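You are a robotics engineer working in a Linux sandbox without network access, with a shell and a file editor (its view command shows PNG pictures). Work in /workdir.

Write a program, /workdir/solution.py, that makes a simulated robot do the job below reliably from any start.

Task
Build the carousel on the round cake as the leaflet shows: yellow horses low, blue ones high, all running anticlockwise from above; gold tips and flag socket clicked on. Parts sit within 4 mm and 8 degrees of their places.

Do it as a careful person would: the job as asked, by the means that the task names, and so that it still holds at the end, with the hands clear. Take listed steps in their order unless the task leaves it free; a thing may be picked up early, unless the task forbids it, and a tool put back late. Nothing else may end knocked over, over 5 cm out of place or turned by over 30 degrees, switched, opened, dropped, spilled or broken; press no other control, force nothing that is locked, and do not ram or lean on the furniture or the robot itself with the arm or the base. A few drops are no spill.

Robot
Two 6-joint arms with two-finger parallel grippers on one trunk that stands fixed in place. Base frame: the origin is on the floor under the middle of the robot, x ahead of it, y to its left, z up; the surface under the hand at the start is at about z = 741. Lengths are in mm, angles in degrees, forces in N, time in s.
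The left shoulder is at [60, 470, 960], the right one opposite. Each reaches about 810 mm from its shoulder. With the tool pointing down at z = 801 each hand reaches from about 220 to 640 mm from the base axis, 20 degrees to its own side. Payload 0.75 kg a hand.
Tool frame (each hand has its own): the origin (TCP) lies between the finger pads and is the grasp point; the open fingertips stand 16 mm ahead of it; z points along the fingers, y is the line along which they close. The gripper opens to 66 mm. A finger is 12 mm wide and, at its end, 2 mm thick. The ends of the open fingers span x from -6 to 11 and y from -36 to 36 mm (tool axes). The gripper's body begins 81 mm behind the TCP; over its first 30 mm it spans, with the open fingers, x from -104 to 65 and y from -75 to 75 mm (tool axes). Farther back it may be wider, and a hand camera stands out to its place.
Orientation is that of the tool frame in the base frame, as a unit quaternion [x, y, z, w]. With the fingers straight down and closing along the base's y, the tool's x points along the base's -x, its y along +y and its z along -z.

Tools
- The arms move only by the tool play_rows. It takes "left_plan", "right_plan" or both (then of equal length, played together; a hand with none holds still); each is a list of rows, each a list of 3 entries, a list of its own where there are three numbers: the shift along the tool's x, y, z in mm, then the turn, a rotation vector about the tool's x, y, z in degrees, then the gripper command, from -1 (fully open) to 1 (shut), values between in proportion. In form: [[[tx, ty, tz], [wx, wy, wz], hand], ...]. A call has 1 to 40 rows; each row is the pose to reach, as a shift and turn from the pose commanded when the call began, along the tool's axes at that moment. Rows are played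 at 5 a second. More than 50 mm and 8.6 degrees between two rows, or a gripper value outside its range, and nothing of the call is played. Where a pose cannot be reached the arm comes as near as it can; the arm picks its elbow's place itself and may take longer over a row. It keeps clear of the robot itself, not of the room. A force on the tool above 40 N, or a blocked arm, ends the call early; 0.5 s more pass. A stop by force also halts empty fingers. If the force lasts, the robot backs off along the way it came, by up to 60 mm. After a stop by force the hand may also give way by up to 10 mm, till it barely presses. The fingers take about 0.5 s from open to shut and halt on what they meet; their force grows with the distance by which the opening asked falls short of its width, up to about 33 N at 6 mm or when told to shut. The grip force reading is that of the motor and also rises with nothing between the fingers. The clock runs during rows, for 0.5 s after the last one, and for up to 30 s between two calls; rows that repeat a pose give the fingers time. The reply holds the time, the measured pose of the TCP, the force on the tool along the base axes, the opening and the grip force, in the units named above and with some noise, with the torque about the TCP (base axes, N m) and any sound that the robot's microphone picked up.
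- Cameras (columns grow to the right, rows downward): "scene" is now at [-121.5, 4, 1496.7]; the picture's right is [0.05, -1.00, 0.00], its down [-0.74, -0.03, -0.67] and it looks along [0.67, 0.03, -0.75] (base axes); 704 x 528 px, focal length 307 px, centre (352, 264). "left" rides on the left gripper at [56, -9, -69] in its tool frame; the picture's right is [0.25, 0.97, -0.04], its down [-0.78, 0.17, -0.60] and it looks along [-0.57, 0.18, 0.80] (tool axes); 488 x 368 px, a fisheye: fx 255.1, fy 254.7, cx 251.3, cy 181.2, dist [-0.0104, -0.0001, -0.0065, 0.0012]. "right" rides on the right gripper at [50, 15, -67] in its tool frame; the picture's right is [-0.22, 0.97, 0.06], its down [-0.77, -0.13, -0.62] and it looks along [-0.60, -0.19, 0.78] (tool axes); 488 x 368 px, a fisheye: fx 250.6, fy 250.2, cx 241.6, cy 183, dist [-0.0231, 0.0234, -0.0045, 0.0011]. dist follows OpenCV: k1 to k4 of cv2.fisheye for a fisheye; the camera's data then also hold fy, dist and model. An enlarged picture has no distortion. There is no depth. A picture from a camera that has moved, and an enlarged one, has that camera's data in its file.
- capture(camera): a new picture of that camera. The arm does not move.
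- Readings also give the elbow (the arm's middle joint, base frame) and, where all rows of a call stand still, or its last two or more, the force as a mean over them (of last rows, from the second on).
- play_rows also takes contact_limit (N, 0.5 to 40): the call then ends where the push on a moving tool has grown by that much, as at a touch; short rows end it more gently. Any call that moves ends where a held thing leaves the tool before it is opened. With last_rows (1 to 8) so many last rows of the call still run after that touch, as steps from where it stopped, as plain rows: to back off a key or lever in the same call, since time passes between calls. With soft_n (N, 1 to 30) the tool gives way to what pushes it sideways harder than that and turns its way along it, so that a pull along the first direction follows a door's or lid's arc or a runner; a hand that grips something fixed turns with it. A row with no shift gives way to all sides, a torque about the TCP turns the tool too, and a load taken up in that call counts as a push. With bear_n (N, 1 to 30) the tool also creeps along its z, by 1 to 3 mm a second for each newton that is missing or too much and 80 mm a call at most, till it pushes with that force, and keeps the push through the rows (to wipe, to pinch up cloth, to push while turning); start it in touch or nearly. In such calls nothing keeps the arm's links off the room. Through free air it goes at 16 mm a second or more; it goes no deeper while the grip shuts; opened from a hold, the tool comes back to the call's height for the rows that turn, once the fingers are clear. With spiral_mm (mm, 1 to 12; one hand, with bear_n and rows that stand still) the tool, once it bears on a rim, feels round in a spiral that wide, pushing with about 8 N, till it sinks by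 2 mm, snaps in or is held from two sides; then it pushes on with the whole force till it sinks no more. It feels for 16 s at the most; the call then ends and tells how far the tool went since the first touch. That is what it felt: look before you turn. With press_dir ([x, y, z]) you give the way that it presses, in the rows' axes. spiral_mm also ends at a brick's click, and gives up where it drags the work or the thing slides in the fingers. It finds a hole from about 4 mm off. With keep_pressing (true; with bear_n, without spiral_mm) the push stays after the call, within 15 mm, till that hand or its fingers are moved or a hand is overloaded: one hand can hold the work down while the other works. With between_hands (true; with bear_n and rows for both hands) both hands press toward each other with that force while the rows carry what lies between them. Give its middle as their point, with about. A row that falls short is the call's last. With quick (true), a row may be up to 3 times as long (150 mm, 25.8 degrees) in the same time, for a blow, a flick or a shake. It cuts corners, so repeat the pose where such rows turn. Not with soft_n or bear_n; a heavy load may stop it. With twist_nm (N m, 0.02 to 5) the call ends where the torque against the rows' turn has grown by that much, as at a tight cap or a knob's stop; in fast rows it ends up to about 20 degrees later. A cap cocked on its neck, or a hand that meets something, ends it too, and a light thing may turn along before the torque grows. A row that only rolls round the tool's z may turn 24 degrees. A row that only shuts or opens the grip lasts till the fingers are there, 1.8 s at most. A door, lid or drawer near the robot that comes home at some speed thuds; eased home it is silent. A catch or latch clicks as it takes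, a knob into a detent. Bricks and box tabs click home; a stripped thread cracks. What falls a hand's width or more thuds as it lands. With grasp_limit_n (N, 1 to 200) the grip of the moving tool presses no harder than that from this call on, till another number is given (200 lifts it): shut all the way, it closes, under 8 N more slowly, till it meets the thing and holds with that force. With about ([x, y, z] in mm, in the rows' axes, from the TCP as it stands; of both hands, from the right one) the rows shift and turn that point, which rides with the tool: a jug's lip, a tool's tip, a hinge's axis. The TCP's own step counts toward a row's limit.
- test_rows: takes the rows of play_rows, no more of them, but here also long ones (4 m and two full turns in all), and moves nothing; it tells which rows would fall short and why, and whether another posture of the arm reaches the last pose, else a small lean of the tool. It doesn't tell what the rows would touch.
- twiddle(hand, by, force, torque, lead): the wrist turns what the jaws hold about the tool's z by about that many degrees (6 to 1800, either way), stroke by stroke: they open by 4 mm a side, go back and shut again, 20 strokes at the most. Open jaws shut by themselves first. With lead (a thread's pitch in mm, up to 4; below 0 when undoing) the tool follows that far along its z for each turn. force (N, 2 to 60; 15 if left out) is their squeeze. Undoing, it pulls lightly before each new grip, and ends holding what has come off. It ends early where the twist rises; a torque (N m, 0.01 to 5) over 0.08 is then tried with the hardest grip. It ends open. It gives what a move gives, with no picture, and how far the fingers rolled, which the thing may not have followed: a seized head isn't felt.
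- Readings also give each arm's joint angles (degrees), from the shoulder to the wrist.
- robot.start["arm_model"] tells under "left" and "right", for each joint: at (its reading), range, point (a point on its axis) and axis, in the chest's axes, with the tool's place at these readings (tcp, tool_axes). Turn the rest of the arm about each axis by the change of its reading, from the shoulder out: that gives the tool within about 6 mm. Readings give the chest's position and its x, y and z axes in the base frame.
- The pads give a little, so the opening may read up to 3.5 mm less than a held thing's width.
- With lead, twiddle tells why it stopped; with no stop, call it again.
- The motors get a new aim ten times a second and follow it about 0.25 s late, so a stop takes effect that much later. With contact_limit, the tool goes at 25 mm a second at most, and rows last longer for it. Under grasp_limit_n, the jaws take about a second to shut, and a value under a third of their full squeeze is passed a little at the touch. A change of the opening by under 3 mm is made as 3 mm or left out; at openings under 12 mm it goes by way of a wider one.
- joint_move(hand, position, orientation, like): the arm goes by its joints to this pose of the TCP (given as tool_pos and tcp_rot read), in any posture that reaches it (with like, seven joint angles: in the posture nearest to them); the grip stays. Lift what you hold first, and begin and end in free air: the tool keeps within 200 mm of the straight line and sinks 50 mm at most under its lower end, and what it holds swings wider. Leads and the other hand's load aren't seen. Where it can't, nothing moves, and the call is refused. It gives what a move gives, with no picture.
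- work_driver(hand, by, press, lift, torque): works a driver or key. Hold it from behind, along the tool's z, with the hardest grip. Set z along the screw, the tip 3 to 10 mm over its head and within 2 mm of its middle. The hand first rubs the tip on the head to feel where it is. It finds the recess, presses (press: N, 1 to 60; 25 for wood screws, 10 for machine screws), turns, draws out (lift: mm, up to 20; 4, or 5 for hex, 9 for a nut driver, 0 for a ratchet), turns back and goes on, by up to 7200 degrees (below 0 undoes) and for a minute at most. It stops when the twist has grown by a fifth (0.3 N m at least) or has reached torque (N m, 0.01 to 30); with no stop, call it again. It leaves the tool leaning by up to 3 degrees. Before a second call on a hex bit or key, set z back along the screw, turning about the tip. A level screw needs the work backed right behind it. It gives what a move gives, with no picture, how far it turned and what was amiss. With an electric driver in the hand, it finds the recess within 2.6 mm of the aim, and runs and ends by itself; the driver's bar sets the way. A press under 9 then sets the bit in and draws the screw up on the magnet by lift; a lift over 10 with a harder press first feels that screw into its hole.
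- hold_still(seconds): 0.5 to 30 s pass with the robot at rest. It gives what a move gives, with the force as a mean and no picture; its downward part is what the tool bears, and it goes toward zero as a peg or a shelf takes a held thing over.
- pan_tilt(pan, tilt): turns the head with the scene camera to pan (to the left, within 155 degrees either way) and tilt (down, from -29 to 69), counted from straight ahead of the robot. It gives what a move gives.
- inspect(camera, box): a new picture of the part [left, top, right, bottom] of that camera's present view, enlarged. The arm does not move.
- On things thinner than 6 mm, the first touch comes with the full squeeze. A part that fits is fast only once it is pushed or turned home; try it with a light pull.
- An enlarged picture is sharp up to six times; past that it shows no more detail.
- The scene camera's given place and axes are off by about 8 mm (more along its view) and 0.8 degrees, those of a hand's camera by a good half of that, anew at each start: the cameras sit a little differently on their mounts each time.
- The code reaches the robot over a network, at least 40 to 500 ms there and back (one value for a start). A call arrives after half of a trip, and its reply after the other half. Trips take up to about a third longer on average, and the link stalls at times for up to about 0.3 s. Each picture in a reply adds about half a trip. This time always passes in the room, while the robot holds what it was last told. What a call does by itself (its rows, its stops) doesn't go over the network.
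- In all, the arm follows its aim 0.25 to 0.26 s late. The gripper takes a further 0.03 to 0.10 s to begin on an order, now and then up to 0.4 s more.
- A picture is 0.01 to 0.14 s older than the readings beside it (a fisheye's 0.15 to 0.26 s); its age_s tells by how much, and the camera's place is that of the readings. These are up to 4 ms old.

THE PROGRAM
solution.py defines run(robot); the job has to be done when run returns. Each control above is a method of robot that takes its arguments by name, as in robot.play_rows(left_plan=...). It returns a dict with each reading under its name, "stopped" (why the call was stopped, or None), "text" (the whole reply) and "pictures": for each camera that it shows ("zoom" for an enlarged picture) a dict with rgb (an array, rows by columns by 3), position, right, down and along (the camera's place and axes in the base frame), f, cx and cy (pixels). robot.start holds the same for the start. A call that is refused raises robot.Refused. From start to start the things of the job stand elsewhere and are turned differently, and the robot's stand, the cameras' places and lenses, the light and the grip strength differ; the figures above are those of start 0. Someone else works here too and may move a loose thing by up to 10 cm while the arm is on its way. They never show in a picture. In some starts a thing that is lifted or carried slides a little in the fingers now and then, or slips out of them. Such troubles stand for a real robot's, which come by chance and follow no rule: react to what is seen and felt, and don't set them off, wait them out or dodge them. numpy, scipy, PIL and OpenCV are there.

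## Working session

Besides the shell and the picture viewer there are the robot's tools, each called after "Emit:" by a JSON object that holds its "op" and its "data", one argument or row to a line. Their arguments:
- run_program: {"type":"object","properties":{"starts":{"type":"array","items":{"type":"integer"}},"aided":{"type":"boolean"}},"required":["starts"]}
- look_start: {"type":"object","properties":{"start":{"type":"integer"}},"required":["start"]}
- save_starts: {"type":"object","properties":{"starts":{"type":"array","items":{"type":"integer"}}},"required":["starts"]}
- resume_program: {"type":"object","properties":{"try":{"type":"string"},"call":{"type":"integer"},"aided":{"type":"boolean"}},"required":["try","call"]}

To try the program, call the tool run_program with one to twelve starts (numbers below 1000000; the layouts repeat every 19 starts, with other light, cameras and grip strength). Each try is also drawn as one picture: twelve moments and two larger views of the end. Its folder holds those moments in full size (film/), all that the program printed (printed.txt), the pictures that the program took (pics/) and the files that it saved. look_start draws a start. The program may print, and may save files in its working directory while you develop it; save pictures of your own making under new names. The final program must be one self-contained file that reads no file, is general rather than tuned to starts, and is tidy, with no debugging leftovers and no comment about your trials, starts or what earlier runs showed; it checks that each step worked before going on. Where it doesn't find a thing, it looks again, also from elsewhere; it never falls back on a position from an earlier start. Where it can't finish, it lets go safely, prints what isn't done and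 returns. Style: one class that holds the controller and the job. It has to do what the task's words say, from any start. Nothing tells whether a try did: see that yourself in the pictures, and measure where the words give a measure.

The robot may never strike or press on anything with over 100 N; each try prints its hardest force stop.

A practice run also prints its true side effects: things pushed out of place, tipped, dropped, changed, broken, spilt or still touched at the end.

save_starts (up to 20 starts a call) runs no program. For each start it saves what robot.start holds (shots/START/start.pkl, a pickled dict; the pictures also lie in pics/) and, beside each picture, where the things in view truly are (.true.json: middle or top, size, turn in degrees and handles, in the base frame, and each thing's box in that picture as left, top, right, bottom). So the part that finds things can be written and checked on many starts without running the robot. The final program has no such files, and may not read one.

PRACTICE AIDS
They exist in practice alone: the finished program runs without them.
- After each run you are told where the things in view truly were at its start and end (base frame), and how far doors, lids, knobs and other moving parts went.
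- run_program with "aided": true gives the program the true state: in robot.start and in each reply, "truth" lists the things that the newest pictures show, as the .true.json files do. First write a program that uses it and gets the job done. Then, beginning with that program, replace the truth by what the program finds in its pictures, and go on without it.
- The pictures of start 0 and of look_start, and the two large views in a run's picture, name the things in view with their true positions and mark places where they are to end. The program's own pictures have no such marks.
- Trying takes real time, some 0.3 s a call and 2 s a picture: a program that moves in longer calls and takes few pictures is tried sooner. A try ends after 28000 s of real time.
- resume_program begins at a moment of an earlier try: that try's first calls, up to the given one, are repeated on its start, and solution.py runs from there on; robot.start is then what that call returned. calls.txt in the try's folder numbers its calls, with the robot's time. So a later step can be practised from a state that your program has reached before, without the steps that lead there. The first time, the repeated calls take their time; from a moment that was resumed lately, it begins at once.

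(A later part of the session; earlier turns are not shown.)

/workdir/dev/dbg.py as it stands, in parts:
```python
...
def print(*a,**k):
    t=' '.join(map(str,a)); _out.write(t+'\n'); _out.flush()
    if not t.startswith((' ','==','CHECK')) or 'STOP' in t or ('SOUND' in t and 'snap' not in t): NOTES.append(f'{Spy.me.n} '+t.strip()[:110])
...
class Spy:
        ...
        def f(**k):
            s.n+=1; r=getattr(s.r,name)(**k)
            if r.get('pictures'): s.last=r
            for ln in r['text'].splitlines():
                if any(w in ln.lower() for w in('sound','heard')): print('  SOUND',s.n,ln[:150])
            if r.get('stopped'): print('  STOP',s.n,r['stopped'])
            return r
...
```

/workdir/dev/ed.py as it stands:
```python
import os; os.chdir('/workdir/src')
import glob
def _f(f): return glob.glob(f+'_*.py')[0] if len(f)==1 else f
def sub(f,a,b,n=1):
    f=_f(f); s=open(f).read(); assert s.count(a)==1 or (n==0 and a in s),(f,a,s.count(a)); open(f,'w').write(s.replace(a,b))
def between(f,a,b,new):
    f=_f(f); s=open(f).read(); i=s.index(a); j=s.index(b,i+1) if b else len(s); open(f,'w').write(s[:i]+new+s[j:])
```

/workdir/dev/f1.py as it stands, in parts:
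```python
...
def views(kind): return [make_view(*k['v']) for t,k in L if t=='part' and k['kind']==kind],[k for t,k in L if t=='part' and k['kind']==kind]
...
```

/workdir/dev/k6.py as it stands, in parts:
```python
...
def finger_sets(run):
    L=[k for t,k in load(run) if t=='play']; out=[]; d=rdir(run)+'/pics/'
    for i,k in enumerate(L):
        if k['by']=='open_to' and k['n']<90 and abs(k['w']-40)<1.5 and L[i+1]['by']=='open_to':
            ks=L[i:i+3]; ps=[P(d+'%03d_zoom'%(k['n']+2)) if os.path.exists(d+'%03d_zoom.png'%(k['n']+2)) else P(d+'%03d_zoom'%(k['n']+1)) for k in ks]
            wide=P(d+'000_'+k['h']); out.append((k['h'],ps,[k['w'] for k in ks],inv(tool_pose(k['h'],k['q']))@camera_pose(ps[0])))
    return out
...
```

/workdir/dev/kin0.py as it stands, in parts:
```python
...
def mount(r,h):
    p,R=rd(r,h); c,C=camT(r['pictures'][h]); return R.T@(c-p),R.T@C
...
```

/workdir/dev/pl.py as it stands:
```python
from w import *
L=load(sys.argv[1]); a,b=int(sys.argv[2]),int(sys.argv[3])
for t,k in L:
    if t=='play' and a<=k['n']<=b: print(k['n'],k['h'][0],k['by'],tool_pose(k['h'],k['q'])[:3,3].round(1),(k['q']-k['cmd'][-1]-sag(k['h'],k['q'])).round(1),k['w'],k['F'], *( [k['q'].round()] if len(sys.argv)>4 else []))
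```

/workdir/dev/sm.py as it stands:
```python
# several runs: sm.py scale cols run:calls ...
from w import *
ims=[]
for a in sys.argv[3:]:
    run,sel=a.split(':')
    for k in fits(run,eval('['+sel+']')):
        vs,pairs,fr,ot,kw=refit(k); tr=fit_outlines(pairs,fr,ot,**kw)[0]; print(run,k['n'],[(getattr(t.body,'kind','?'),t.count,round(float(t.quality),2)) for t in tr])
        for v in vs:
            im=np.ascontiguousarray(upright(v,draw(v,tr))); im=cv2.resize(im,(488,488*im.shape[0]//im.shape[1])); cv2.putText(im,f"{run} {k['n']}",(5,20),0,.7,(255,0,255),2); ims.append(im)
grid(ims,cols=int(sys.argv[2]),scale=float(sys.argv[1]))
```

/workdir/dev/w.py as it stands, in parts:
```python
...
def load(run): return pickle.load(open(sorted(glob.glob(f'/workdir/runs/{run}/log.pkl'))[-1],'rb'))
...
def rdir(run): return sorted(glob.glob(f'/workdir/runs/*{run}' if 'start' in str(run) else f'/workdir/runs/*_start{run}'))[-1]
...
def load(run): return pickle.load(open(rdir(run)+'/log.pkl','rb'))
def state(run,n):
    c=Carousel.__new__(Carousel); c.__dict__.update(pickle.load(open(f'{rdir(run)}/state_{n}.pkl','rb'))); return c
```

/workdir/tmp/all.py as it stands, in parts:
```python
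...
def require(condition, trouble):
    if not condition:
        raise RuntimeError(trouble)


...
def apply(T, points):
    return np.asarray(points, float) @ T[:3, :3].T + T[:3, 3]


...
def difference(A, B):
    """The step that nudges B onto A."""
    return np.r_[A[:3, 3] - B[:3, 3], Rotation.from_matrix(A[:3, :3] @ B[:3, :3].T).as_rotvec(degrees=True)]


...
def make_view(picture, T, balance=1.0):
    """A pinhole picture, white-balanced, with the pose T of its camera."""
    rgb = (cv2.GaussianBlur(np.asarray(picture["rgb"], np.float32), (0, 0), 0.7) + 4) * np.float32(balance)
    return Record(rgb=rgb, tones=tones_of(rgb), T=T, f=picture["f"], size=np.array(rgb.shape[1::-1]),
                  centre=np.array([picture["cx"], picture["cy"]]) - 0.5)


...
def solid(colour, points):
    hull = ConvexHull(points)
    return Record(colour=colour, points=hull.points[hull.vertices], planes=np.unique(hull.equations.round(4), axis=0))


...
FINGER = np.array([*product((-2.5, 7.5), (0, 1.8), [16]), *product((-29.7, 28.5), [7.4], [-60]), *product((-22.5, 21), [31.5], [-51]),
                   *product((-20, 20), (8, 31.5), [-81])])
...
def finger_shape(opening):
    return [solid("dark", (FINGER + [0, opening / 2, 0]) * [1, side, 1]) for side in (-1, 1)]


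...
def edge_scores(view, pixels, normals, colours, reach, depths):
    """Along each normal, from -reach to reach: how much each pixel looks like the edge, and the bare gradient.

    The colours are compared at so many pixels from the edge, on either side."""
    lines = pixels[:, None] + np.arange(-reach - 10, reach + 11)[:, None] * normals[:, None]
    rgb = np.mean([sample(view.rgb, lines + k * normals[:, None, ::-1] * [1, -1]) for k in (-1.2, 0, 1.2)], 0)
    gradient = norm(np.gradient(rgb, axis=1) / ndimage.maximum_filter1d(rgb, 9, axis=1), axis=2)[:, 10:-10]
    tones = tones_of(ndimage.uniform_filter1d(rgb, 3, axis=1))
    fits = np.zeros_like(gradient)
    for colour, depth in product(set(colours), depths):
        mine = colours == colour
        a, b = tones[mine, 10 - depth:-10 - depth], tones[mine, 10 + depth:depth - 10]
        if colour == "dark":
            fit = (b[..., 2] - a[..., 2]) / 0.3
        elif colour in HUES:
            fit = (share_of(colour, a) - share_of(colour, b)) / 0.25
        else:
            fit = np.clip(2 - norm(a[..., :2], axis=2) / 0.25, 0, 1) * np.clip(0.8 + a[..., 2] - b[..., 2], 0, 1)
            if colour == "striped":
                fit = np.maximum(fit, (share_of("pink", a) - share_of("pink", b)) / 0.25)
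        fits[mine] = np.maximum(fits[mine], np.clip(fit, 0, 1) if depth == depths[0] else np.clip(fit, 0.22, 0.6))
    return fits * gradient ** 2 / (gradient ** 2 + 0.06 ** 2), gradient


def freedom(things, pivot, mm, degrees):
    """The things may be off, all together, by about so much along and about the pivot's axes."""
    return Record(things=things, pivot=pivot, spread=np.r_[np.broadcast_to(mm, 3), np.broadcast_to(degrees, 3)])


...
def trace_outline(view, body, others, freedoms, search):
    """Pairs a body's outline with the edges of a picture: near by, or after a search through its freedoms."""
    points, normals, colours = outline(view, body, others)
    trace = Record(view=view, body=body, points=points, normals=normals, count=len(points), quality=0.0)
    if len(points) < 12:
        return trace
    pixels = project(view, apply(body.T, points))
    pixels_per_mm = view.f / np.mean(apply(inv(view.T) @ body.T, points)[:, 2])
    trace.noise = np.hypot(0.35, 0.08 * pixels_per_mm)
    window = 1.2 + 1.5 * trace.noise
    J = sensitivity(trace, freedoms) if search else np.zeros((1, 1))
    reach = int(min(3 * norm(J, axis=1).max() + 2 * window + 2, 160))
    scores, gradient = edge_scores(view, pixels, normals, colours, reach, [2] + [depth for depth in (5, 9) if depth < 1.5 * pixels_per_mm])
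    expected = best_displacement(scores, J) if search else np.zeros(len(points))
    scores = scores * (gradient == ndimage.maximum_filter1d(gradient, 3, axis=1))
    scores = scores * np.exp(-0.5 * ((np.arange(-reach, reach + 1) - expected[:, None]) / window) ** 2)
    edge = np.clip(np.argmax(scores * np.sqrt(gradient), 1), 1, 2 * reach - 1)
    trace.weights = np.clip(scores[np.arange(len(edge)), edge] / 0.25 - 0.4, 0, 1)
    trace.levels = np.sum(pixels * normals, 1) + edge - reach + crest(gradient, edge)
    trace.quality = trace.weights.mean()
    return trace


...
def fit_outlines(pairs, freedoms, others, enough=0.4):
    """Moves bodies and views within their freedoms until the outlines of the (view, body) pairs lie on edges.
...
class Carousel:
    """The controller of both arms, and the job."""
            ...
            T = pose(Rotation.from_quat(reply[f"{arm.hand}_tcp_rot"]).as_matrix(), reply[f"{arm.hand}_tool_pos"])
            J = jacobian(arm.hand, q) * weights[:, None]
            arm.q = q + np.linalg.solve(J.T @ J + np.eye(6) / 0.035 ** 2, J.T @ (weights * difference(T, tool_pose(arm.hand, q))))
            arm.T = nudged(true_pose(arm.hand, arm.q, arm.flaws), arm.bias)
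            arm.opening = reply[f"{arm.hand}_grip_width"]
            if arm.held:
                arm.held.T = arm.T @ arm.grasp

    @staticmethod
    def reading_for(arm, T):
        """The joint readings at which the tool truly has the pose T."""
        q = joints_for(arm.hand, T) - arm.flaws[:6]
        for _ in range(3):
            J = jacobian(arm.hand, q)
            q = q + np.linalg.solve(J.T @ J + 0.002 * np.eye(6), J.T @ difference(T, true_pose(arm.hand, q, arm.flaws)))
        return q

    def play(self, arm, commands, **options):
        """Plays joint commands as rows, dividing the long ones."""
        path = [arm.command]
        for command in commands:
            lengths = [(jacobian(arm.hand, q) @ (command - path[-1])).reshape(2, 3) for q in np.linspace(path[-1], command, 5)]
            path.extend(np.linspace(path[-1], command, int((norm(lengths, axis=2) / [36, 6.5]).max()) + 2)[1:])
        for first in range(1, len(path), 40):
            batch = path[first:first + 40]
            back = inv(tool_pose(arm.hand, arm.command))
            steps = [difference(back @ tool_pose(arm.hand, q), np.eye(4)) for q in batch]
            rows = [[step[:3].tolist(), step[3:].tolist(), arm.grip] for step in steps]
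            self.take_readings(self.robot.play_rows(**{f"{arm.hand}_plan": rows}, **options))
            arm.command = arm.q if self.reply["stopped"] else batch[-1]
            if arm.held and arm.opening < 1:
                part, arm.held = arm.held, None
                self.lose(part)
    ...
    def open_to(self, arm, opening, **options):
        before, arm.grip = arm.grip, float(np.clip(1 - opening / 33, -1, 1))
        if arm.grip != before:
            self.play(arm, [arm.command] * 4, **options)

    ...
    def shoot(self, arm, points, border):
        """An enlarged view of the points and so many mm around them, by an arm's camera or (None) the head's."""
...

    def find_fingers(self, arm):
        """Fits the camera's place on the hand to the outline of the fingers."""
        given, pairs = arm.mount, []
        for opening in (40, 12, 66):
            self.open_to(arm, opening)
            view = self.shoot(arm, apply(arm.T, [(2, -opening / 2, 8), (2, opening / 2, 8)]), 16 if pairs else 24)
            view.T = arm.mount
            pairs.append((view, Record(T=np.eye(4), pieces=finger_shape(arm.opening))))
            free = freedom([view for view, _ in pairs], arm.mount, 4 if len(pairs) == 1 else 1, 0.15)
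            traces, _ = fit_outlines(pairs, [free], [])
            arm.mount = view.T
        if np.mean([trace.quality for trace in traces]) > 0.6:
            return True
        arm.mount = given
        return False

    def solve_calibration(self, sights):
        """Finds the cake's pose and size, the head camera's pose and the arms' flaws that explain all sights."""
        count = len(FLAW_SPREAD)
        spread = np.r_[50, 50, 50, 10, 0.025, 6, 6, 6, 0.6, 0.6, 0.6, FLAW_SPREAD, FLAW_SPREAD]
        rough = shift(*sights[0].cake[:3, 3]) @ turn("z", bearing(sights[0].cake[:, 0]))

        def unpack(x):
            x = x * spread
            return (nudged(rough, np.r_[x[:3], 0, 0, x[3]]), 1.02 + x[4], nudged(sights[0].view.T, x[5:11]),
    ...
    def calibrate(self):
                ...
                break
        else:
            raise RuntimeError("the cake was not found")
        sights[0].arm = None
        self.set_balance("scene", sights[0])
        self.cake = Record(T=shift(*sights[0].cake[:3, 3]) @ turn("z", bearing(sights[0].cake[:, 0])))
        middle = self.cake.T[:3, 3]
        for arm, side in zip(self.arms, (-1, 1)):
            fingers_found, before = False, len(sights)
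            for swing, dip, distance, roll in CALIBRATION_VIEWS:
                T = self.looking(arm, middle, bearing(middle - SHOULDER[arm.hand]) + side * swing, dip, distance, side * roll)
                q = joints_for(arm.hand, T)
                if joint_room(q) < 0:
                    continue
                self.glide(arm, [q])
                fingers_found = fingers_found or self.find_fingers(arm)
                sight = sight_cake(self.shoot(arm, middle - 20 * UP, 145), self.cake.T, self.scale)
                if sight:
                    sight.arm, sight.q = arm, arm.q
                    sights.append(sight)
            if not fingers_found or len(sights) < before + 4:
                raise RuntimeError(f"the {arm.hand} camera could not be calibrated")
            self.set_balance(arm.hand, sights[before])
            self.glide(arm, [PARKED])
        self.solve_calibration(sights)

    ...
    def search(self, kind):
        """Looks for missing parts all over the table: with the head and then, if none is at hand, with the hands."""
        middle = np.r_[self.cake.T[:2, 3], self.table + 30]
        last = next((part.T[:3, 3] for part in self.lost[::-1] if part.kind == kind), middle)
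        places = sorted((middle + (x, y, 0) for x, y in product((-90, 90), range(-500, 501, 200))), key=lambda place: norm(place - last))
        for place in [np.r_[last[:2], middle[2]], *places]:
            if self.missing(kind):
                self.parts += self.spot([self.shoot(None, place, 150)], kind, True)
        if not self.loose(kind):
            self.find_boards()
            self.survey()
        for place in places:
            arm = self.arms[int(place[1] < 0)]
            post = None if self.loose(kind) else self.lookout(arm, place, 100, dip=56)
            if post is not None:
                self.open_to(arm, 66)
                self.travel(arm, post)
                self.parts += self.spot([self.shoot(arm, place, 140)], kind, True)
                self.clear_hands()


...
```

```bash
cd /workdir/dev; head -18 ../runs/028_start45/calls.txt | paste -s; ls ../runs/028_start45/pics | grep png | head -24 | paste -s; ls ../runs/028_start48/pics | grep png | head -12 | paste -s; cat ../runs/028_start45/pics/011_zoom.json; grep -c 'inspect\|capture' ../runs/028_start45/calls.txt; ls ../runs/028_start45/pics | grep -c zoom.png;  grep -c 'inspect' ../runs/028_start45/calls.txt
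```

```text
1 1.8 s joint_move	2 4.1 s joint_move	3 5.6 s pan_tilt	4 5.9 s capture	5 6.5 s capture	6 7.0 s inspect	7 10.6 s play_rows	8 12.6 s play_rows	9 12.9 s inspect	10 15.0 s play_rows	11 15.4 s inspect	12 17.9 s play_rows	13 18.2 s inspect	14 19.0 s inspect	15 21.1 s play_rows	16 23.0 s play_rows	17 23.3 s inspect	18 25.4 s play_rows
000_left.png	000_right.png	000_scene.png	005_scene.png	006_scene.png	007_zoom.png	011_zoom.png	013_zoom.png	016_zoom.png	017_zoom.png	021_zoom.png	023_zoom.png	026_zoom.png	027_zoom.png	029_zoom.png	032_zoom.png	034_zoom.png	037_zoom.png	039_zoom.png	042_zoom.png	045_zoom.png	047_zoom.png	050_zoom.png	055_zoom.png
000_left.png	000_right.png	000_scene.png	004_scene.png	005_scene.png	006_zoom.png	010_zoom.png	012_zoom.png	014_zoom.png	015_zoom.png	018_zoom.png	020_zoom.png
{"position": [255.6, 245.4, 1080.1], "right": [0.6094, 0.7916, -0.0455], "down": [0.4038, -0.2604, 0.877], "along": [0.6824, -0.5528, -0.4783], "f": 427.9, "cx": 214.0, "cy": 295.7, "age_s": 0.179}740
728
728
```

```bash
cd /workdir/dev; cat >> w.py <<'E'
import json
def P(f):
    j=json.load(open(f+'.json')); j['rgb']=np.array(Image.open(f+'.png').convert('RGB')); return j
def zooms(run):
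    d=rdir(run); ns=[int(l.split()[0]) for l in open(d+'/calls.txt') if 'inspect' in l]
    fs=sorted(glob.glob(d+'/pics/*_zoom.png'),key=lambda f:int(f.split('/')[-1].split('_')[0])); return dict(zip(ns[-len(fs):],[f[:-4] for f in fs]))
def states(run): return sorted(int(f.split('_')[-1][:-4]) for f in glob.glob(rdir(run)+'/state_*'))
E
sed -i "s/ps=\[P(d+'%03d_zoom'.*/Z=zooms(run); ps=[P(Z[k['n']+1]) for k in ks]/" k6.py; python k6.py 45 42 44 47 48 39 41 38
```

```text
45 left [ 47.66 -19.48 -67.23] [-5.01  6.26  2.2 ] [0.9, 0.06, 0.64] (array([-2.41,  3.66, -6.52]), array([ 0.43, -0.06,  1.16]))
45 left [ 47.82 -19.5  -67.32] [-2.56  3.69 -6.45] [0.96, 0.75, 0.99] (array([-2.57,  3.68, -6.43]), array([ 0.43, -0.06,  1.16]))
45 right [ 53.57  14.94 -69.52] [-3.88 -3.    3.72] [0.59, 0.82, 0.51] (array([-3.95, -3.22,  3.77]), array([ 2.43,  1.32, -3.01]))
42 left [ 53.1   -8.8  -66.58] [-6.72  0.88  2.24] [0.98, 0.87, 0.87] (array([-6.72,  0.87,  2.23]), array([0.51, 0.06, 0.23]))
42 right [ 51.89  15.22 -69.57] [-2.24  3.02  1.59] [0.79, 0.88, 0.83] (array([-2.25,  3.09,  1.6 ]), array([0.31, 0.27, 0.57]))
44 left [ 54.18 -10.42 -64.57] [ 3.41  2.23 -7.66] [0.99, 0.9, 0.94] (array([ 3.41,  2.25, -7.64]), array([0.56, 0.08, 0.62]))
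44 right [ 52.37   8.55 -65.36] [-3.58 -1.44  2.26] [0.89, 0.38, 0.54] (array([-3.53, -1.48,  2.17]), array([ 1.22,  1.95, -1.36]))
47 left [ 52.09  -8.6  -63.93] [-6.76  1.88 -0.34] [0.93, 1.0, 0.96] (array([-6.75,  1.88, -0.33]), array([ 0.81, -0.09,  0.14]))
47 right [ 51.8   21.35 -65.81] [-4.87 -5.7   2.21] [0.79, 0.69, 0.8] (array([-4.85, -5.77,  2.18]), array([0.29, 0.02, 0.55]))
48 left [ 45.83 -11.36 -63.77] [ 2.23 -1.52 -2.04] [0.97, 0.6, 0.96] (array([ 2.23, -1.51, -2.04]), array([0.42, 0.25, 0.46]))
48 right [ 52.12  19.55 -70.78] [ 4.41  3.95 -7.29] [0.82, 0.84, 0.8] (array([ 4.45,  3.9 , -7.25]), array([ 0.31, -0.02,  0.2 ]))
39 left [ 46.63  -9.93 -63.81] [-2.52  2.91 10.11] [1.0, 0.98, 1.0] (array([-2.52,  2.9 , 10.11]), array([0.48, 0.31, 0.59]))
39 right [ 54.55  12.9  -69.61] [-2.32 -3.22  8.09] [0.55, 0.91, 0.52] (array([-2.29, -3.78,  8.77]), array([ 3.19,  0.94, -5.84]))
41 left [ 43.29 -13.98 -63.56] [-0.56 -0.47 -1.91] [0.9, 0.62, 0.88] (array([-0.17,  1.24, -2.06]), array([ 0.22, -0.07, -0.18]))
41 right [ 55.59  10.65 -67.11] [-7.64 -5.38  3.97] [0.33, 0.45, 0.42] (array([-6.76, -7.29,  5.36]), array([ 0.3 , -0.16,  0.25]))
41 right [ 55.68  10.78 -67.14] [-7.37 -3.2   0.35] [0.46, 0.48, 0.28] (array([-6.85, -7.42,  5.4 ]), array([ 0.3 , -0.16,  0.25]))
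41 right [ 55.43  11.01 -66.82] [-4.98 -1.77 -5.52] [0.43, 0.21, 0.31] (array([-6.6 , -7.64,  5.08]), array([ 0.3 , -0.16,  0.25]))
41 right [ 55.71  10.72 -66.68] [-6.9  -7.23  4.98] [0.72, 0.99, 0.51] (array([-6.89, -7.36,  4.94]), array([ 0.3 , -0.16,  0.25]))
38 left [ 51.13 -17.32 -69.53] [-2.36  3.39 -3.36] [0.99, 0.96, 1.0] (array([-2.4 ,  3.23, -3.35]), array([ 0.52, -0.11,  0.07]))
38 right [ 50.23  16.29 -68.4 ] [-10.53   4.84   6.94] [0.82, 0.76, 0.79] (array([-10.57,   4.86,   7.02]), array([0.33, 0.41, 0.04]))
```

View /workdir/tmp/a.png

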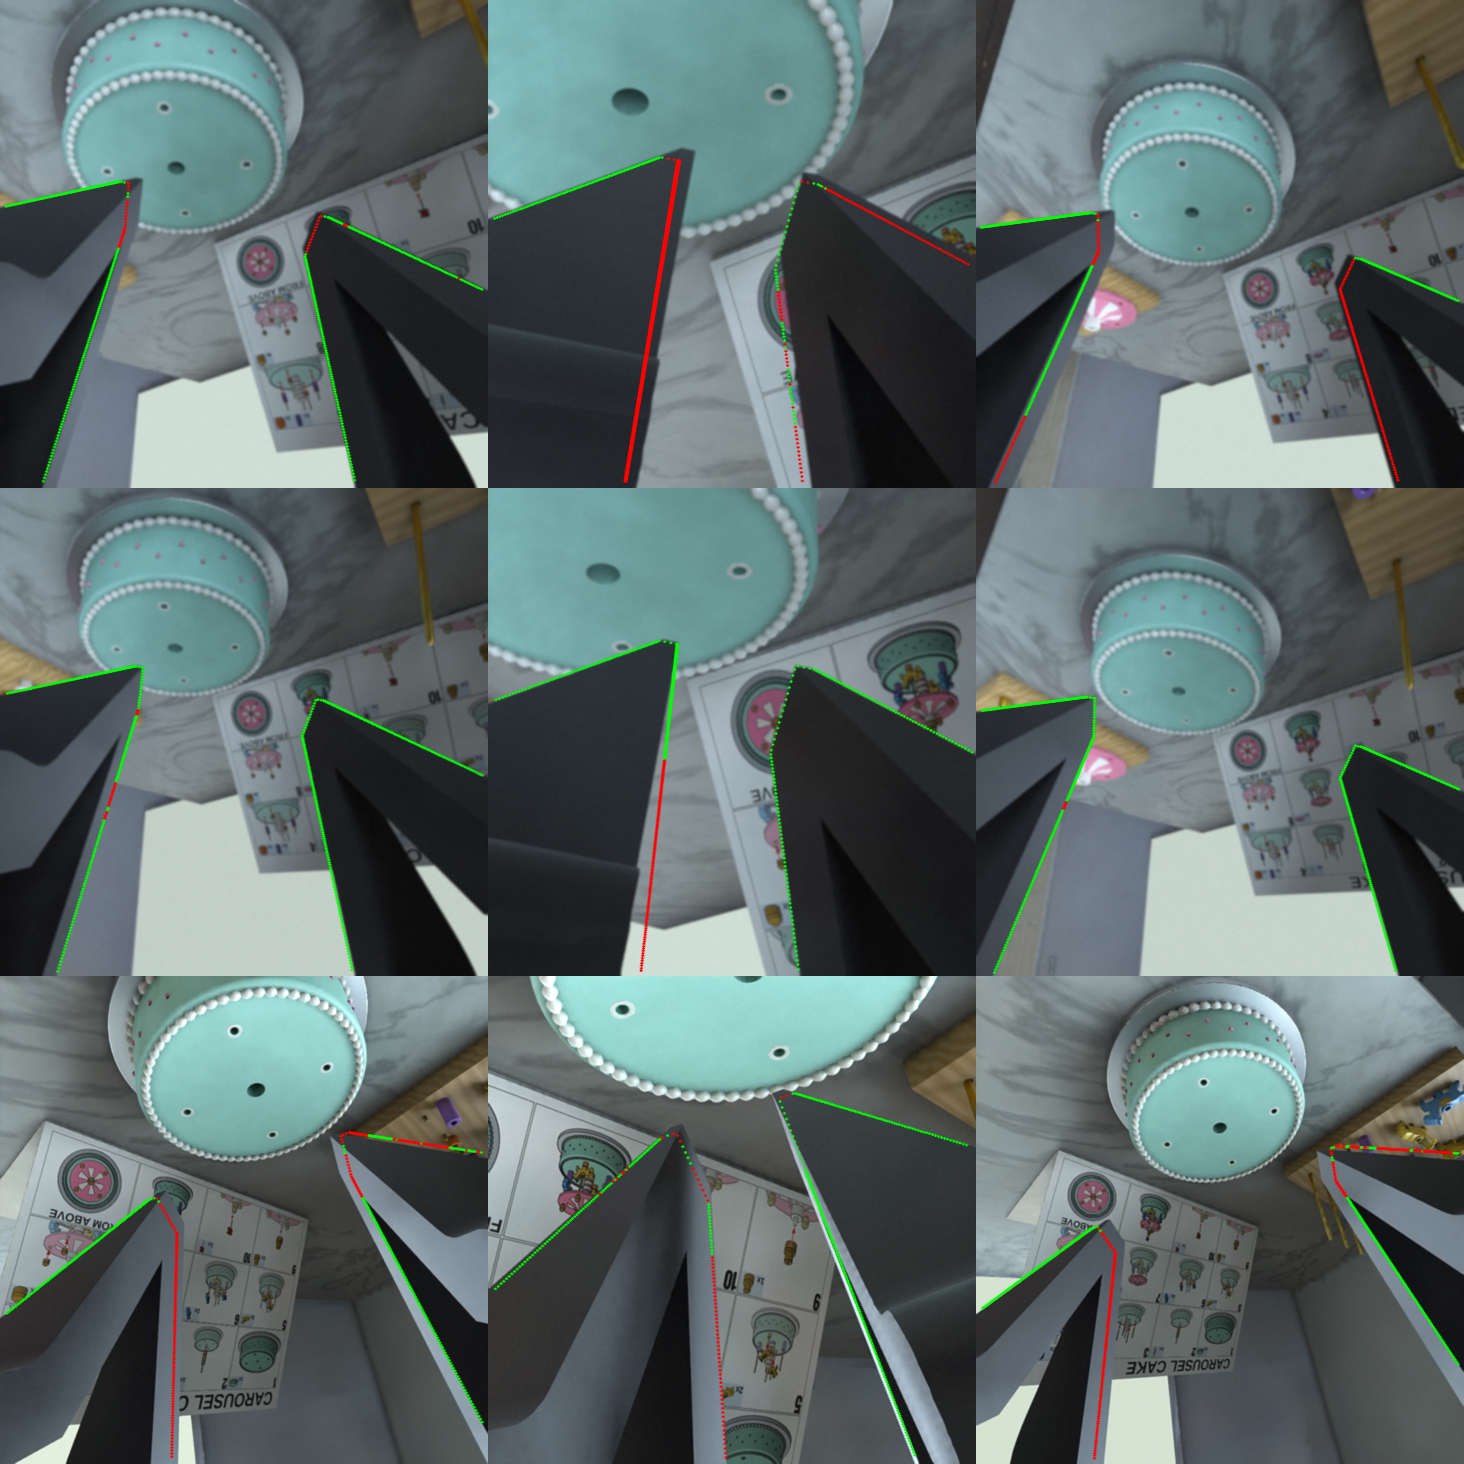

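```bash
cd /workdir/dev; python - <<'E'
from ed import *
sub('c','return [solid("dark", (FINGER','return [solid("glossy", (FINGER')
sub('d','''        if colour == "dark":
            fit = (b[..., 2] - a[..., 2]) / 0.3
''','''        if colour in ("dark", "glossy"):
            fit = np.maximum((b[..., 2] - a[..., 2]) / 0.3, 0.7 * (colour == "glossy"))
''')
between('m','    def find_fingers(','    def solve_calibration','''    @staticmethod
    def find_fingers(arm, views):
        """Fits the camera's place on the hand to the open fingers: each view makes a guess, and all views judge it."""
        fingers = Record(T=np.eye(4), pieces=finger_shape(66))

        def fitted(some, start, mm):
            for view in views:
                view.T = start
            fit_outlines([(view, fingers) for view in some], [freedom(views, start, mm, 0.15)], [])
            return Record(mount=views[0].T, quality=np.mean([trace_outline(view, fingers, [], [], False).quality for view in views]))

        guess = max((fitted([view], arm.mount, 5) for view in views), key=lambda fit: fit.quality)
        best = fitted(views, guess.mount, 0.4)
        require(best.quality > 0.6, f"the {arm.hand} camera does not see the fingers")
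        arm.mount = best.mount

''')
sub('m','''            fingers_found, before = False, len(sights)
''','''            self.open_to(arm, 66)
            finger_views, before = [], len(sights)
''')
sub('m','''                fingers_found = fingers_found or self.find_fingers(arm)
''','''                finger_views.append(self.shoot(arm, apply(arm.T, [(2, -33, 8), (2, 33, 8)]), 20))
''')
sub('m','''            if not fingers_found or len(sights) < before + 4:
                raise RuntimeError(f"the {arm.hand} camera could not be calibrated")
''','''            require(len(sights) >= before + 4, f"the {arm.hand} camera does not see the cake")
            self.find_fingers(arm, finger_views)
''')
E
cat > k7.py <<'E'
from k6 import *
for run in sys.argv[1:]:
    c=state(run,states(run)[0])
    for h,ps,ws,given in finger_sets(run):
        a=c.arms[h=='right']; o=[]
        for p,w in list(zip(ps,ws))[::2]:
            view=make_view(p,given); pair=(view, Record(T=np.eye(4), pieces=finger_shape(w))); t=time.time()
            traces, cov = fit_outlines([pair], [freedom([view], given, 5, 0.15)], []); traces, cov = fit_outlines([pair], [freedom([view], view.T, .4, 0.15)], [])
            o+=[w,(apply(view.T@inv(a.mount),[2,0,10])-[2,0,10]).round(1),round(float(traces[0].quality),2)]
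        print(run,h,*o,a.flaws[15:18].round(1),'%.2f'%(time.time()-t))
E
python k7.py 45 42 44 47 48 39 41 38
```

```text
45 left 39.9 [-0.2 -0.   0.6] 0.95 66.0 [-0.1 -0.1  0.4] 0.99 [ 0.4 -0.1  1.2] 0.06
45 left 39.9 [-0.2 -0.   0.7] 0.99 66.0 [-0.  -0.1  0.2] 1.0 [ 0.4 -0.1  1.2] 0.07
45 right 39.9 [  4.7   1.5 -10.9] 0.97 66.0 [  4.8   1.4 -11.1] 0.97 [ 2.4  1.3 -3. ] 0.06
42 left 40.0 [ 0.1 -0.1 -0.3] 0.99 65.9 [-0.  -0.1 -0.1] 0.9 [0.5 0.1 0.2] 0.06
42 right 40.0 [-1.6 -1.7  4.1] 0.94 65.9 [ 0.   0.1 -0.1] 1.0 [0.3 0.3 0.6] 0.06
44 left 40.0 [ 0.1 -0.  -0.2] 1.0 66.0 [ 0.1 -0.1 -0.4] 1.0 [0.6 0.1 0.6] 0.06
44 right 40.0 [ 2.6  2.4 -7.2] 0.97 66.0 [-0.6 -0.4 -1.2] 0.77 [ 1.2  2.  -1.4] 0.07
47 left 40.0 [-0.  -0.1  0.1] 0.98 66.0 [-0.  -0.1 -0.1] 0.99 [ 0.8 -0.1  0.1] 0.07
47 right 40.0 [ 0.   0.1 -0.1] 0.96 65.8 [-0.1  0.1  0.1] 0.98 [0.3 0.  0.5] 0.06
48 left 40.0 [-0.1 -0.   0.3] 1.0 65.9 [-0.1 -0.1  0.3] 1.0 [0.4 0.3 0.5] 0.07
48 right 40.0 [-1.  -1.1  2.9] 0.93 65.9 [-0.   0.1  0. ] 1.0 [ 0.3 -0.   0.2] 0.05
39 left 40.0 [-0.1 -0.1  0.2] 1.0 65.8 [-0.1 -0.1  0.3] 1.0 [0.5 0.3 0.6] 0.09
39 right 40.0 [  5.3   1.3 -11.1] 0.98 65.8 [ 1.8 -1.2 -4.7] 0.82 [ 3.2  0.9 -5.8] 0.07
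41 left 40.0 [-0.  -0.1  0.1] 0.96 66.0 [-0.1 -0.1  0.1] 0.95 [ 0.2 -0.1 -0.2] 0.07
41 right 40.0 [ 1.4 -0.4 -3.5] 0.75 66.0 [ 0.  -0.  -0.2] 0.94 [ 0.3 -0.2  0.3] 0.06
41 right 40.0 [ 1.4 -0.5 -3.6] 0.78 66.0 [ 0.  -0.  -0.2] 0.92 [ 0.3 -0.2  0.3] 0.06
41 right 40.0 [ 0.1 -0.  -0.3] 0.92 66.0 [-0.  -0.  -0.1] 0.91 [ 0.3 -0.2  0.3] 0.06
41 right 40.0 [ 0.   0.  -0.3] 0.84 66.0 [-0.1  0.1 -0.1] 0.92 [ 0.3 -0.2  0.3] 0.07
38 left 40.0 [ 0.  -0.1 -0.3] 1.0 66.0 [-0.1 -0.1 -0.1] 1.0 [ 0.5 -0.1  0.1] 0.06
38 right 40.0 [-0.6 -1.1  1.8] 0.94 66.0 [-1.5 -3.   5.4] 0.95 [0.3 0.4 0. ] 0.07
```

```bash
cd /workdir/dev; python - <<'E'
from ed import *
between('m','    @staticmethod\n    def find_fingers(','    def solve_calibration','''    def sight_fingers(self, arm, opening):
        self.open_to(arm, opening)
        view = self.shoot(arm, apply(arm.T, [(2, -opening / 2, 8), (2, opening / 2, 8)]), 22)
        return view, Record(T=np.eye(4), pieces=finger_shape(arm.opening))

    @staticmethod
    def find_mount(arm, pairs):
        """Fits the camera's place on the hand to the fingers: each view makes a guess, and the fingertips in all views judge it."""
        views = [view for view, _ in pairs]

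        def fitted(some, start, mm):
            for view in views:
                view.T = start
            fit_outlines(some, [freedom(views, start, mm, 0.15)], [])
            traces = [trace_outline(view, fingers, [], [], False) for view, fingers in pairs]
            tips = np.concatenate([trace.weights[trace.points[:, 2] > -5] for trace in traces] + [[0]])
            return Record(mount=views[0].T, quality=tips.mean())

        guess = max((fitted([pair], arm.mount, mm) for pair, mm in product(pairs, (3, 6))), key=lambda fit: fit.quality)
        best = fitted(pairs, guess.mount, 0.2)
        require(best.quality > 0.6, f"the {arm.hand} camera does not see the fingers")
        arm.mount = best.mount
        return best.quality

''')
sub('m','''            self.open_to(arm, 66)
            finger_views, before''','''            fingers, before''')
sub('m','''                finger_views.append(self.shoot(arm, apply(arm.T, [(2, -33, 8), (2, 33, 8)]), 20))
''','''                fingers.append(self.sight_fingers(arm, (20, 66, 40)[len(fingers) % 3]))
                self.open_to(arm, 66)
''')
sub('m','self.find_fingers(arm, finger_views)','self.find_mount(arm, fingers)')
sub('d','count=len(points), quality=0.0)','count=len(points), weights=np.zeros(len(points)), quality=0.0)')
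E
cat > k7.py <<'E'
from k6 import *
for run in sys.argv[1:]:
    c=state(run,states(run)[0])
    for h,ps,ws,given in finger_sets(run):
        a=c.arms[h=='right']; b=Record(hand=h,mount=given)
        try: q=Carousel.find_mount(b,[(make_view(p,given),Record(T=np.eye(4), pieces=finger_shape(w))) for p,w in zip(ps,ws)])
        except RuntimeError: q=0
        print(run,h,(apply(b.mount@inv(a.mount),[2,0,10])-[2,0,10]).round(1),'%.2f'%q,difference(b.mount,given).round(1))
E
python k7.py 45 42 44 47 48 39 41 38
```

```text
45 left [-0.1  0.   0.3] 1.00 [-2.6  3.4 -6.2  0.1  0.  -0.4]
45 left [-0.  -0.   0.2] 1.00 [-2.7  3.4 -6.3  0.1  0.  -0.3]
45 right [  4.8   1.4 -11. ] 0.99 [ 0.7 -1.7 -7.4  0.4  0.1 -0.3]
42 left [ 0.1 -0.  -0.2] 0.99 [-6.7  0.8  2.1  0.  -0.2 -0. ]
42 right [ 0.  0. -0.] 0.99 [-2.4  3.2  1.5 -0.4 -0.1  0. ]
44 left [ 0.1 -0.  -0.2] 1.00 [ 3.3  2.2 -7.9  0.1 -0.3 -0.4]
44 right [ 2.6  2.3 -7.3] 0.97 [-1.   1.4 -5.1 -0.  -0.   0. ]
47 left [-0. -0. -0.] 1.00 [-6.7  1.8 -0.3  0.1  0.2  0.1]
47 right [ 0.   0.1 -0. ] 0.97 [-4.9 -5.4  2.2 -0.1  0.3 -0. ]
48 left [-0.1  0.   0.2] 0.88 [ 2.2 -1.7 -1.8  0.   0.2  0.3]
48 right [-0.2 -0.1  0.7] 0.99 [ 4.3  3.8 -6.6 -0.1  0.2 -0.1]
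39 left [-0.   0.   0.1] 1.00 [-2.6  2.7 10.1  0.3 -0.2  0.2]
39 right [  5.3   1.3 -11.1] 0.96 [ 3.1 -2.9 -2.3  0.2 -0.1 -0.1]
41 left [-0.  -0.1  0.1] 0.91 [-0.6 -0.6 -1.8 -0.4  0.1  0.2]
41 right [ 0.1 -0.  -0.1] 0.97 [-6.7 -7.3  5.3  0.   0.3  0.2]
41 right [0. 0. 0.] 0.93 [-6.8 -7.4  5.5  0.   0.2  0.2]
41 right [-0.  -0.   0.1] 0.94 [-6.6 -7.7  5.2  0.1  0.3  0.1]
41 right [-0.  0. -0.] 0.90 [-6.8 -7.2  5.   0.1  0.2  0.2]
38 left [-0.1 -0.   0. ] 1.00 [-2.1  3.1 -3.1 -0.1  0.3  0.2]
38 right [-0.5 -0.6  1.6] 0.90 [-10.9   4.    8.6  -0.2  -0.1   0.2]
```

```bash
cd /workdir/dev; awk '/== 91[0-9] socket/{p=1} p' ../runs/028_start48/debug.txt | grep -v rev | head -46 | cut -c1-130 | sed 's/  */ /g'; python pl.py 48 918 926; grep -A8 '== 12[0-9] pole' ../runs/028_start42/debug.txt | cut -c1-130; python sm.py .62 5 48:915,916,917,918,919,920,921,998,999,1000,1001,1002 42:139,140,141,142
```

```text
== 915 socket right cost 1.6 tilt 50 at [ 428. -267. 774.] cpu 0.7
 p 918 [ 428.5 -267.4 774.4] [-0.2 0.2 0.3 0.1 0. -0. ] [1.]
 p 922 [ 428.7 -267.4 774.3] [-0.2 0.2 3.1 0.2 -0.1 -0. ] [0.82]
socket: the fingers did not close on the socket
== 931 socket right cost 1.5 tilt 44 at [ 428. -267. 774.] cpu 0.7
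 p 934 [ 428.5 -267.5 774.3] [-0.2 0.1 -0.2 0.1 0.1 -0. ] [1.]
 p 938 [ 428.4 -267.3 774.3] [-0.1 0. 0.1 0. 0.1 -0. ] [0.86]
 took 942 16.3 [-0.2 -0.1 0.1 -0.7 0.1 -0.1] [0.91]
 j 946 [-0.8 -1.3 15.5] [0.2 0.3] [1. 1. 1. 1.] [-0.2 -0.2 0.1 -0.7 0.7 0.1]
 j 949 [ 0.2 -0.6 3.1] [0.2 0.2] [1. 1. 1. 1.] [-0.3 -0.3 0.3 -0.8 0.9 0.1]
 j 952 [-0.7 1.4 -5.9] [ 0.1 -0.5] [1. 1. 0. 0.] [-0.4 -0.4 0.5 -1.2 0.6 -0.1]
 SOUND 960 heard: snap
 press 961 True 3,2,4@94.4 -6,-9,2@91.9 -8,-11,4@90.0 -1,-2,9@89.3 0,-2,12@88.9 0,-1,17@88.8 3,2,19@88.5 -3,-4,22@89.9 0,-1,0@90.
 end 965 [0.2 0.4 1.7 0.1 0.2 0. ] [1. 0.9] []
CHECKPOINT socket 965 1514.3
== 972 flag right cost 1.9 tilt 60 at [ 452. -329. 754.] cpu 0.3
 p 975 [ 452.7 -331. 754.5] [-0.2 1.3 -0.5 0.1 0. 0. ] [0.98]
 p 979 [ 452.8 -331.5 754.4] [-0.2 1.7 0.2 0.1 0. 0. ] [0.82]
 took 984 3.7 [ 0.5 0.3 1.3 3. -2.8 0.8] [0.88]
 j 988 [-3.2 7.2 18.1] [-0.9 -2.3] [0.9 0.5 0.9 0.9] [ 0. 0.3 1.6 3. -4.7 0.3]
 j 991 [-0.2 -2.9 5.5] [0. 2.3] [1. 0.5 1. 0.9] [ 0.6 0.3 1.8 2.6 -1.5 0.9]
 j 997 [0.9 3.7 8.4] [-0.9 -2.7] [0.9 0.5 1. 0.9] [-0.1 0.2 1.9 2.9 -4.5 0.3]
 j 1000 [-1. -3.1 7.7] [0.6 2.5] [1. 0.5 1. 0.9] [ 0.4 0.1 2.2 2.6 -1.5 1. ]
 j 1003 [1.2 1.1 5. ] [-0.2 -0.6] [0.9 0.5 1. 0.9] [ 0.4 0.2 1.9 2.8 -2.6 0.7]
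 j 1006 [-0.2 -0.8 3.6] [-0.1 0.7] [1. 0.5 1. 0.9] [ 0.5 0.2 2.2 2.7 -1.5 0.9]
 j 1009 [ 1.2 4.4 -4.9] [-1. -3.1] [0.9 0.5 1. 0.9] [ 0. 0.3 1.8 2.8 -4.5 0.1]
 j 1012 [0.2 2.9 1.3] [-0.1 -2. ] [0.9 0.5 1. 0.9] [-0. 0.3 1.5 3.1 -4.9 0.3]
 j 1015 [-1.5 -3.8 7.8] [0.6 2.5] [1. 0.5 0.9 0.9] [ 0.5 0.2 1.9 2.8 -1.5 1. ]
 j 1018 [1.6 3.4 3.2] [-0.6 -2.4] [0.9 0.5 1. 0.9] [-0. 0.2 1.9 2.8 -4.4 0.1]
 j 1025 [ 0.2 -3.3 6.4] [0.4 2.6] [1. 0.5 1. 0.9] [ 0.3 0.1 2.6 2.5 -1.3 0.8]
 j 1032 [-0.1 2. 6.5] [-0.8 -3. ] [0.9 0.5 0.9 0.9] [-0.2 0.2 2.1 2.9 -4.7 0.1]
 j 1038 [-0. 0.6 2.1] [ 0.1 -1. ] [0.9 0.5 1. 0.9] [-0.1 0.3 1.7 3.1 -5. 0.2]
 j 1041 [ 0.2 0. -0.3] [-0. -0.8] [0.9 0.5 0.9 0.9] [-0.1 0.2 2. 2.9 -4.5 0.3]
 j 1044 [-0.9 -4.3 6.1] [1. 2.8] [1. 0.5 1. 0.9] [ 0.3 0.1 2.6 2.6 -1.2 1. ]
 j 1050 [-0.8 2.9 4.8] [-0.7 -2.6] [0.9 0.5 1. 0.9] [-0.2 0.2 2.3 2.9 -4.2 0.2]
 j 1053 [-1.7 -3.4 5.7] [0.2 2.6] [1. 0.5 1. 0.9] [ 0.3 0. 2.8 2.5 -1.1 0.9]
 j 1056 [-0.4 3. 4.8] [-0.7 -2.7] [0.9 0.5 0.9 0.9] [-0.2 0.1 2.4 2.7 -4.1 0.3]
 j 1059 [-2.6 -3.7 4.8] [0.4 2.4] [1. 0.5 1. 0.9] [ 0.2 -0. 2.9 2.5 -1.2 0.9]
 j 1064 [-0.9 3.3 7.8] [-1. -2.8] [0.9 0.5 1. 0.9] [-0.7 -0.2 3.2 2.8 -4.5 0.4]
 j 1067 [-1.3 -0. 4.4] [-0.1 -0.4] [0.9 0.4 1. 0.9] [-0.2 0.1 2.3 2.9 -4.2 0.3]
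 j 1070 [-0.5 0.4 -0.3] [-0.4 -1.2] [0.9 0.5 0.9 0.9] [-0.2 0.1 2.3 2.9 -4.5 0.3]
 j 1073 [0.7 0. 8. ] [-0.2 -0.4] [0.9 0.5 0.9 0.9] [-0.3 0.1 2.4 2.9 -4.3 0.2]
 j 1076 [-0.2 -0.7 3.1] [-0.1 -0.3] [0.9 0.4 1. 0.9] [-0.1 0.2 2.1 2.9 -4.3 0.3]
 j 1079 [-0.7 -4.9 -0.8] [0.3 3. ] [1. 0.5 1. 0.9] [ 0.6 0.2 2.4 2.4 -0.4 0.8]
 j 1082 [-0.4 0.6 8.3] [-0.2 0.6] [1. 0.5 1. 0.9] [ 0.3 0. 3.1 2.3 -0.7 0.8]
 j 1087 [1.2 0.3 8.9] [-0.9 0.1] [1. 0.5 1. 0.9] [ 0. -0.1 3.5 2.4 -0.8 0.8]
919 r open_to [ 423.4 -268.4  855.7] [-0.4 -0.6 -0.2  0.2  0.5 -0.7] 27.8 [-3.5, -4.4, 3.1]
920 r step [ 426.7 -265.1  836.8] [ 0.4 -0.5  0.2  0.2  0.3 -0.6] 27.8 [-5.6, -4.5, 4.1]
921 r step [ 426.2 -266.4  817.9] [ 0.3 -0.5 -0.4  0.2  0.5 -0.6] 27.8 [-2.2, -0.8, 2.8]
923 r step [ 426.6 -265.2  809. ] [ 0.4 -0.5  0.3  0.1  0.3 -0.6] 27.8 [-4.5, -5.1, 4.6]
924 r open_to [ 426.6 -265.1  809. ] [ 0.4 -0.5  0.3  0.1  0.3 -0.4] 23.7 [-5.5, -6.4, 4.7]
925 r open_to [ 426.8 -265.8  809.4] [ 0.3 -0.5  0.3  0.1  0.5 -0.4] 27.8 [-1.5, -0.9, 1.1]
926 r step [ 425.6 -267.   834.2] [-0.   0.7 -0.3 -0.4 -0.1  0.4] 27.8 [4.5, 5.1, -5.4]
48 918 [('socket', 181, 1.0)]
48 1000 [('flag', 174, 0.96), ('flag', 215, 0.46), ('socket', 165, 0.96), ('socket', 150, 0.9)]
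42 139 [('pole', 319, 1.0), ('pole', 235, 0.98), ('pole', 0, 0.0), ('?', 0, 0.0), ('?', 31, 0.25), ('?', 0, 0.0)]
42 142 [('pole', 469, 1.0), ('pole', 241, 1.0), ('pole', 0, 0.0), ('?', 0, 0.0), ('?', 21, 0.45), ('?', 0, 0.0)]
```

View /workdir/tmp/a.png

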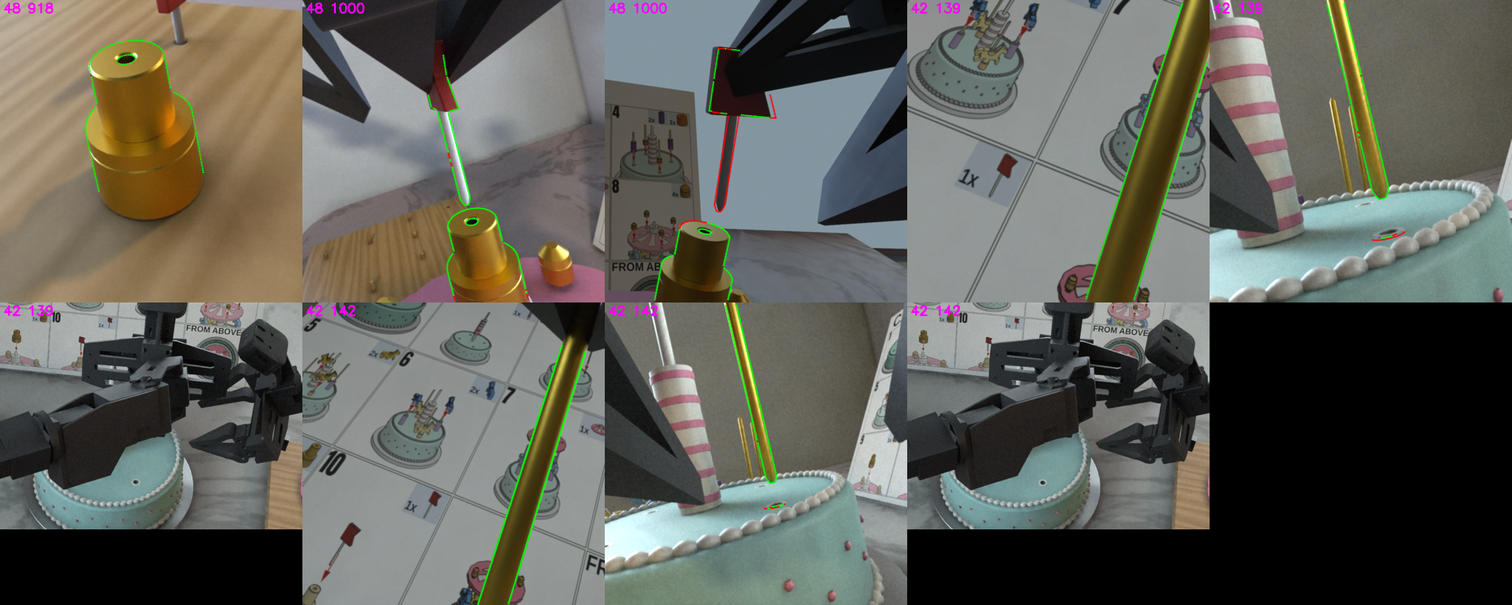

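```bash
cd /workdir/dev; cat ev.py; python ev.py old 7 42 47 48 & python - <<'E'
import time; time.sleep(5)
from ed import *
sub('d','np.clip(0.8 + a[..., 2] - b[..., 2], 0, 1)','np.clip(0.8 + a[..., 2] - b[..., 2], 0.75, 1)')
E
python ev.py new 7 42 47 48; wait; python sm.py .62 5 48:922,938,997,1009 47:86,871
```

```text
# ev.py tag stride runs... : true and displaced qualities of the logged fits
from w import *
import multiprocessing as mp, collections
def one(a):
    f,g=a
    k=pickle.load(open(f,'rb')); vs,pairs,fr,ot,kw=refit(k)
    if len(pairs)>8 or not pairs: return []
    tr=fit_outlines(pairs,fr,ot,**kw)[0]; out=[dict(f=f,kind=getattr(t.body,'kind','hole'),v=[v is t.view for v in vs].index(True),n=t.count,q=t.quality,ppm=t.view.f/norm(t.view.T[:3,3]-t.body.T[:3,3]),rel=inv(t.view.T)@t.body.T) for t in tr]
    vs,pairs,fr,ot,kw=refit(k)
    ws=refit(pickle.load(open(g,'rb')))[0]
    for i,v in enumerate(vs): v.rgb=cv2.resize(ws[i%len(ws)].rgb,tuple(map(int,v.size)))
    for o,t in zip(out,fit_outlines(pairs,fr,ot,**kw)[0]): o['false']=t.quality
    return out
if __name__=='__main__':
    fs=[f for r in sys.argv[3:] for f in sorted(glob.glob(rdir(r)+'/fit_*.pkl'))][::int(sys.argv[2])]
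    R=sum(mp.Pool(2).map(one,list(zip(fs,np.roll(fs,len(fs)//5)))),[]); pickle.dump(R,open(f'/workdir/tmp/ev_{sys.argv[1]}.pkl','wb'))
    G=collections.defaultdict(list)
    for r in R:
        if r['n']>=25: G[r['kind']].append((r['q'],r['false']))
    for k,g in G.items(): g=np.array(g); print('%-13s %3d'%(k,len(g)),'true',np.percentile(g[:,0],[0,5,20,50]),'false',np.percentile(g[:,1],[50,80,95,100]))
column         18 true [0.66 0.71 0.8  0.85] false [0.1  0.2  0.23 0.29]
pole           46 true [0.   0.85 0.98 1.  ] false [0.02 0.07 0.35 0.41]
hole            4 true [0.02 0.16 0.57 0.96] false [0.09 0.37 0.61 0.69]
tall spacer    11 true [0.88 0.9  0.95 0.97] false [0.02 0.05 0.07 0.09]
short spacer   10 true [0.69 0.7  0.73 0.95] false [0.07 0.18 0.23 0.26]
yellow horse   10 true [0.89 0.89 0.89 0.94] false [0.02 0.07 0.12 0.14]
blue horse     12 true [0.9  0.92 0.94 0.96] false [0.04 0.05 0.07 0.07]
canopy         10 true [0.71 0.72 0.78 0.87] false [0.04 0.08 0.09 0.1 ]
tip            22 true [0.63 0.75 0.85 0.95] false [0.05 0.09 0.13 0.2 ]
socket         23 true [0.71 0.78 0.91 0.95] false [0.02 0.05 0.14 0.56]
flag           20 true [0.45 0.46 0.48 0.84] false [0.07 0.17 0.2  0.27]
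column         18 true [0.71 0.79 0.91 0.95] false [0.1  0.2  0.23 0.31]
pole           46 true [0.   0.85 0.98 1.  ] false [0.02 0.07 0.35 0.41]
hole            4 true [0.02 0.17 0.6  0.99] false [0.37 0.62 0.67 0.69]
tall spacer    11 true [0.88 0.9  0.95 0.97] false [0.02 0.05 0.07 0.09]
short spacer   10 true [0.69 0.7  0.73 0.95] false [0.07 0.18 0.23 0.26]
yellow horse   10 true [0.89 0.89 0.89 0.94] false [0.02 0.07 0.12 0.14]
blue horse     12 true [0.9  0.92 0.94 0.96] false [0.04 0.05 0.07 0.07]
canopy         10 true [0.71 0.72 0.79 0.88] false [0.05 0.08 0.1  0.1 ]
tip            22 true [0.63 0.75 0.85 0.95] false [0.05 0.09 0.13 0.2 ]
socket         23 true [0.69 0.77 0.9  0.97] false [0.02 0.05 0.14 0.56]
flag           20 true [0.77 0.79 0.84 0.88] false [0.09 0.19 0.25 0.29]
48 922 [('socket', 147, 0.82)]
48 938 [('socket', 160, 0.86)]
48 997 [('flag', 174, 0.96), ('flag', 216, 0.85), ('socket', 167, 0.97), ('socket', 148, 0.9)]
48 1009 [('flag', 150, 0.95), ('flag', 186, 0.87), ('socket', 149, 0.98), ('socket', 120, 0.92)]
47 86 [('column', 340, 0.93)]
47 871 [('tip', 75, 0.96)]
```

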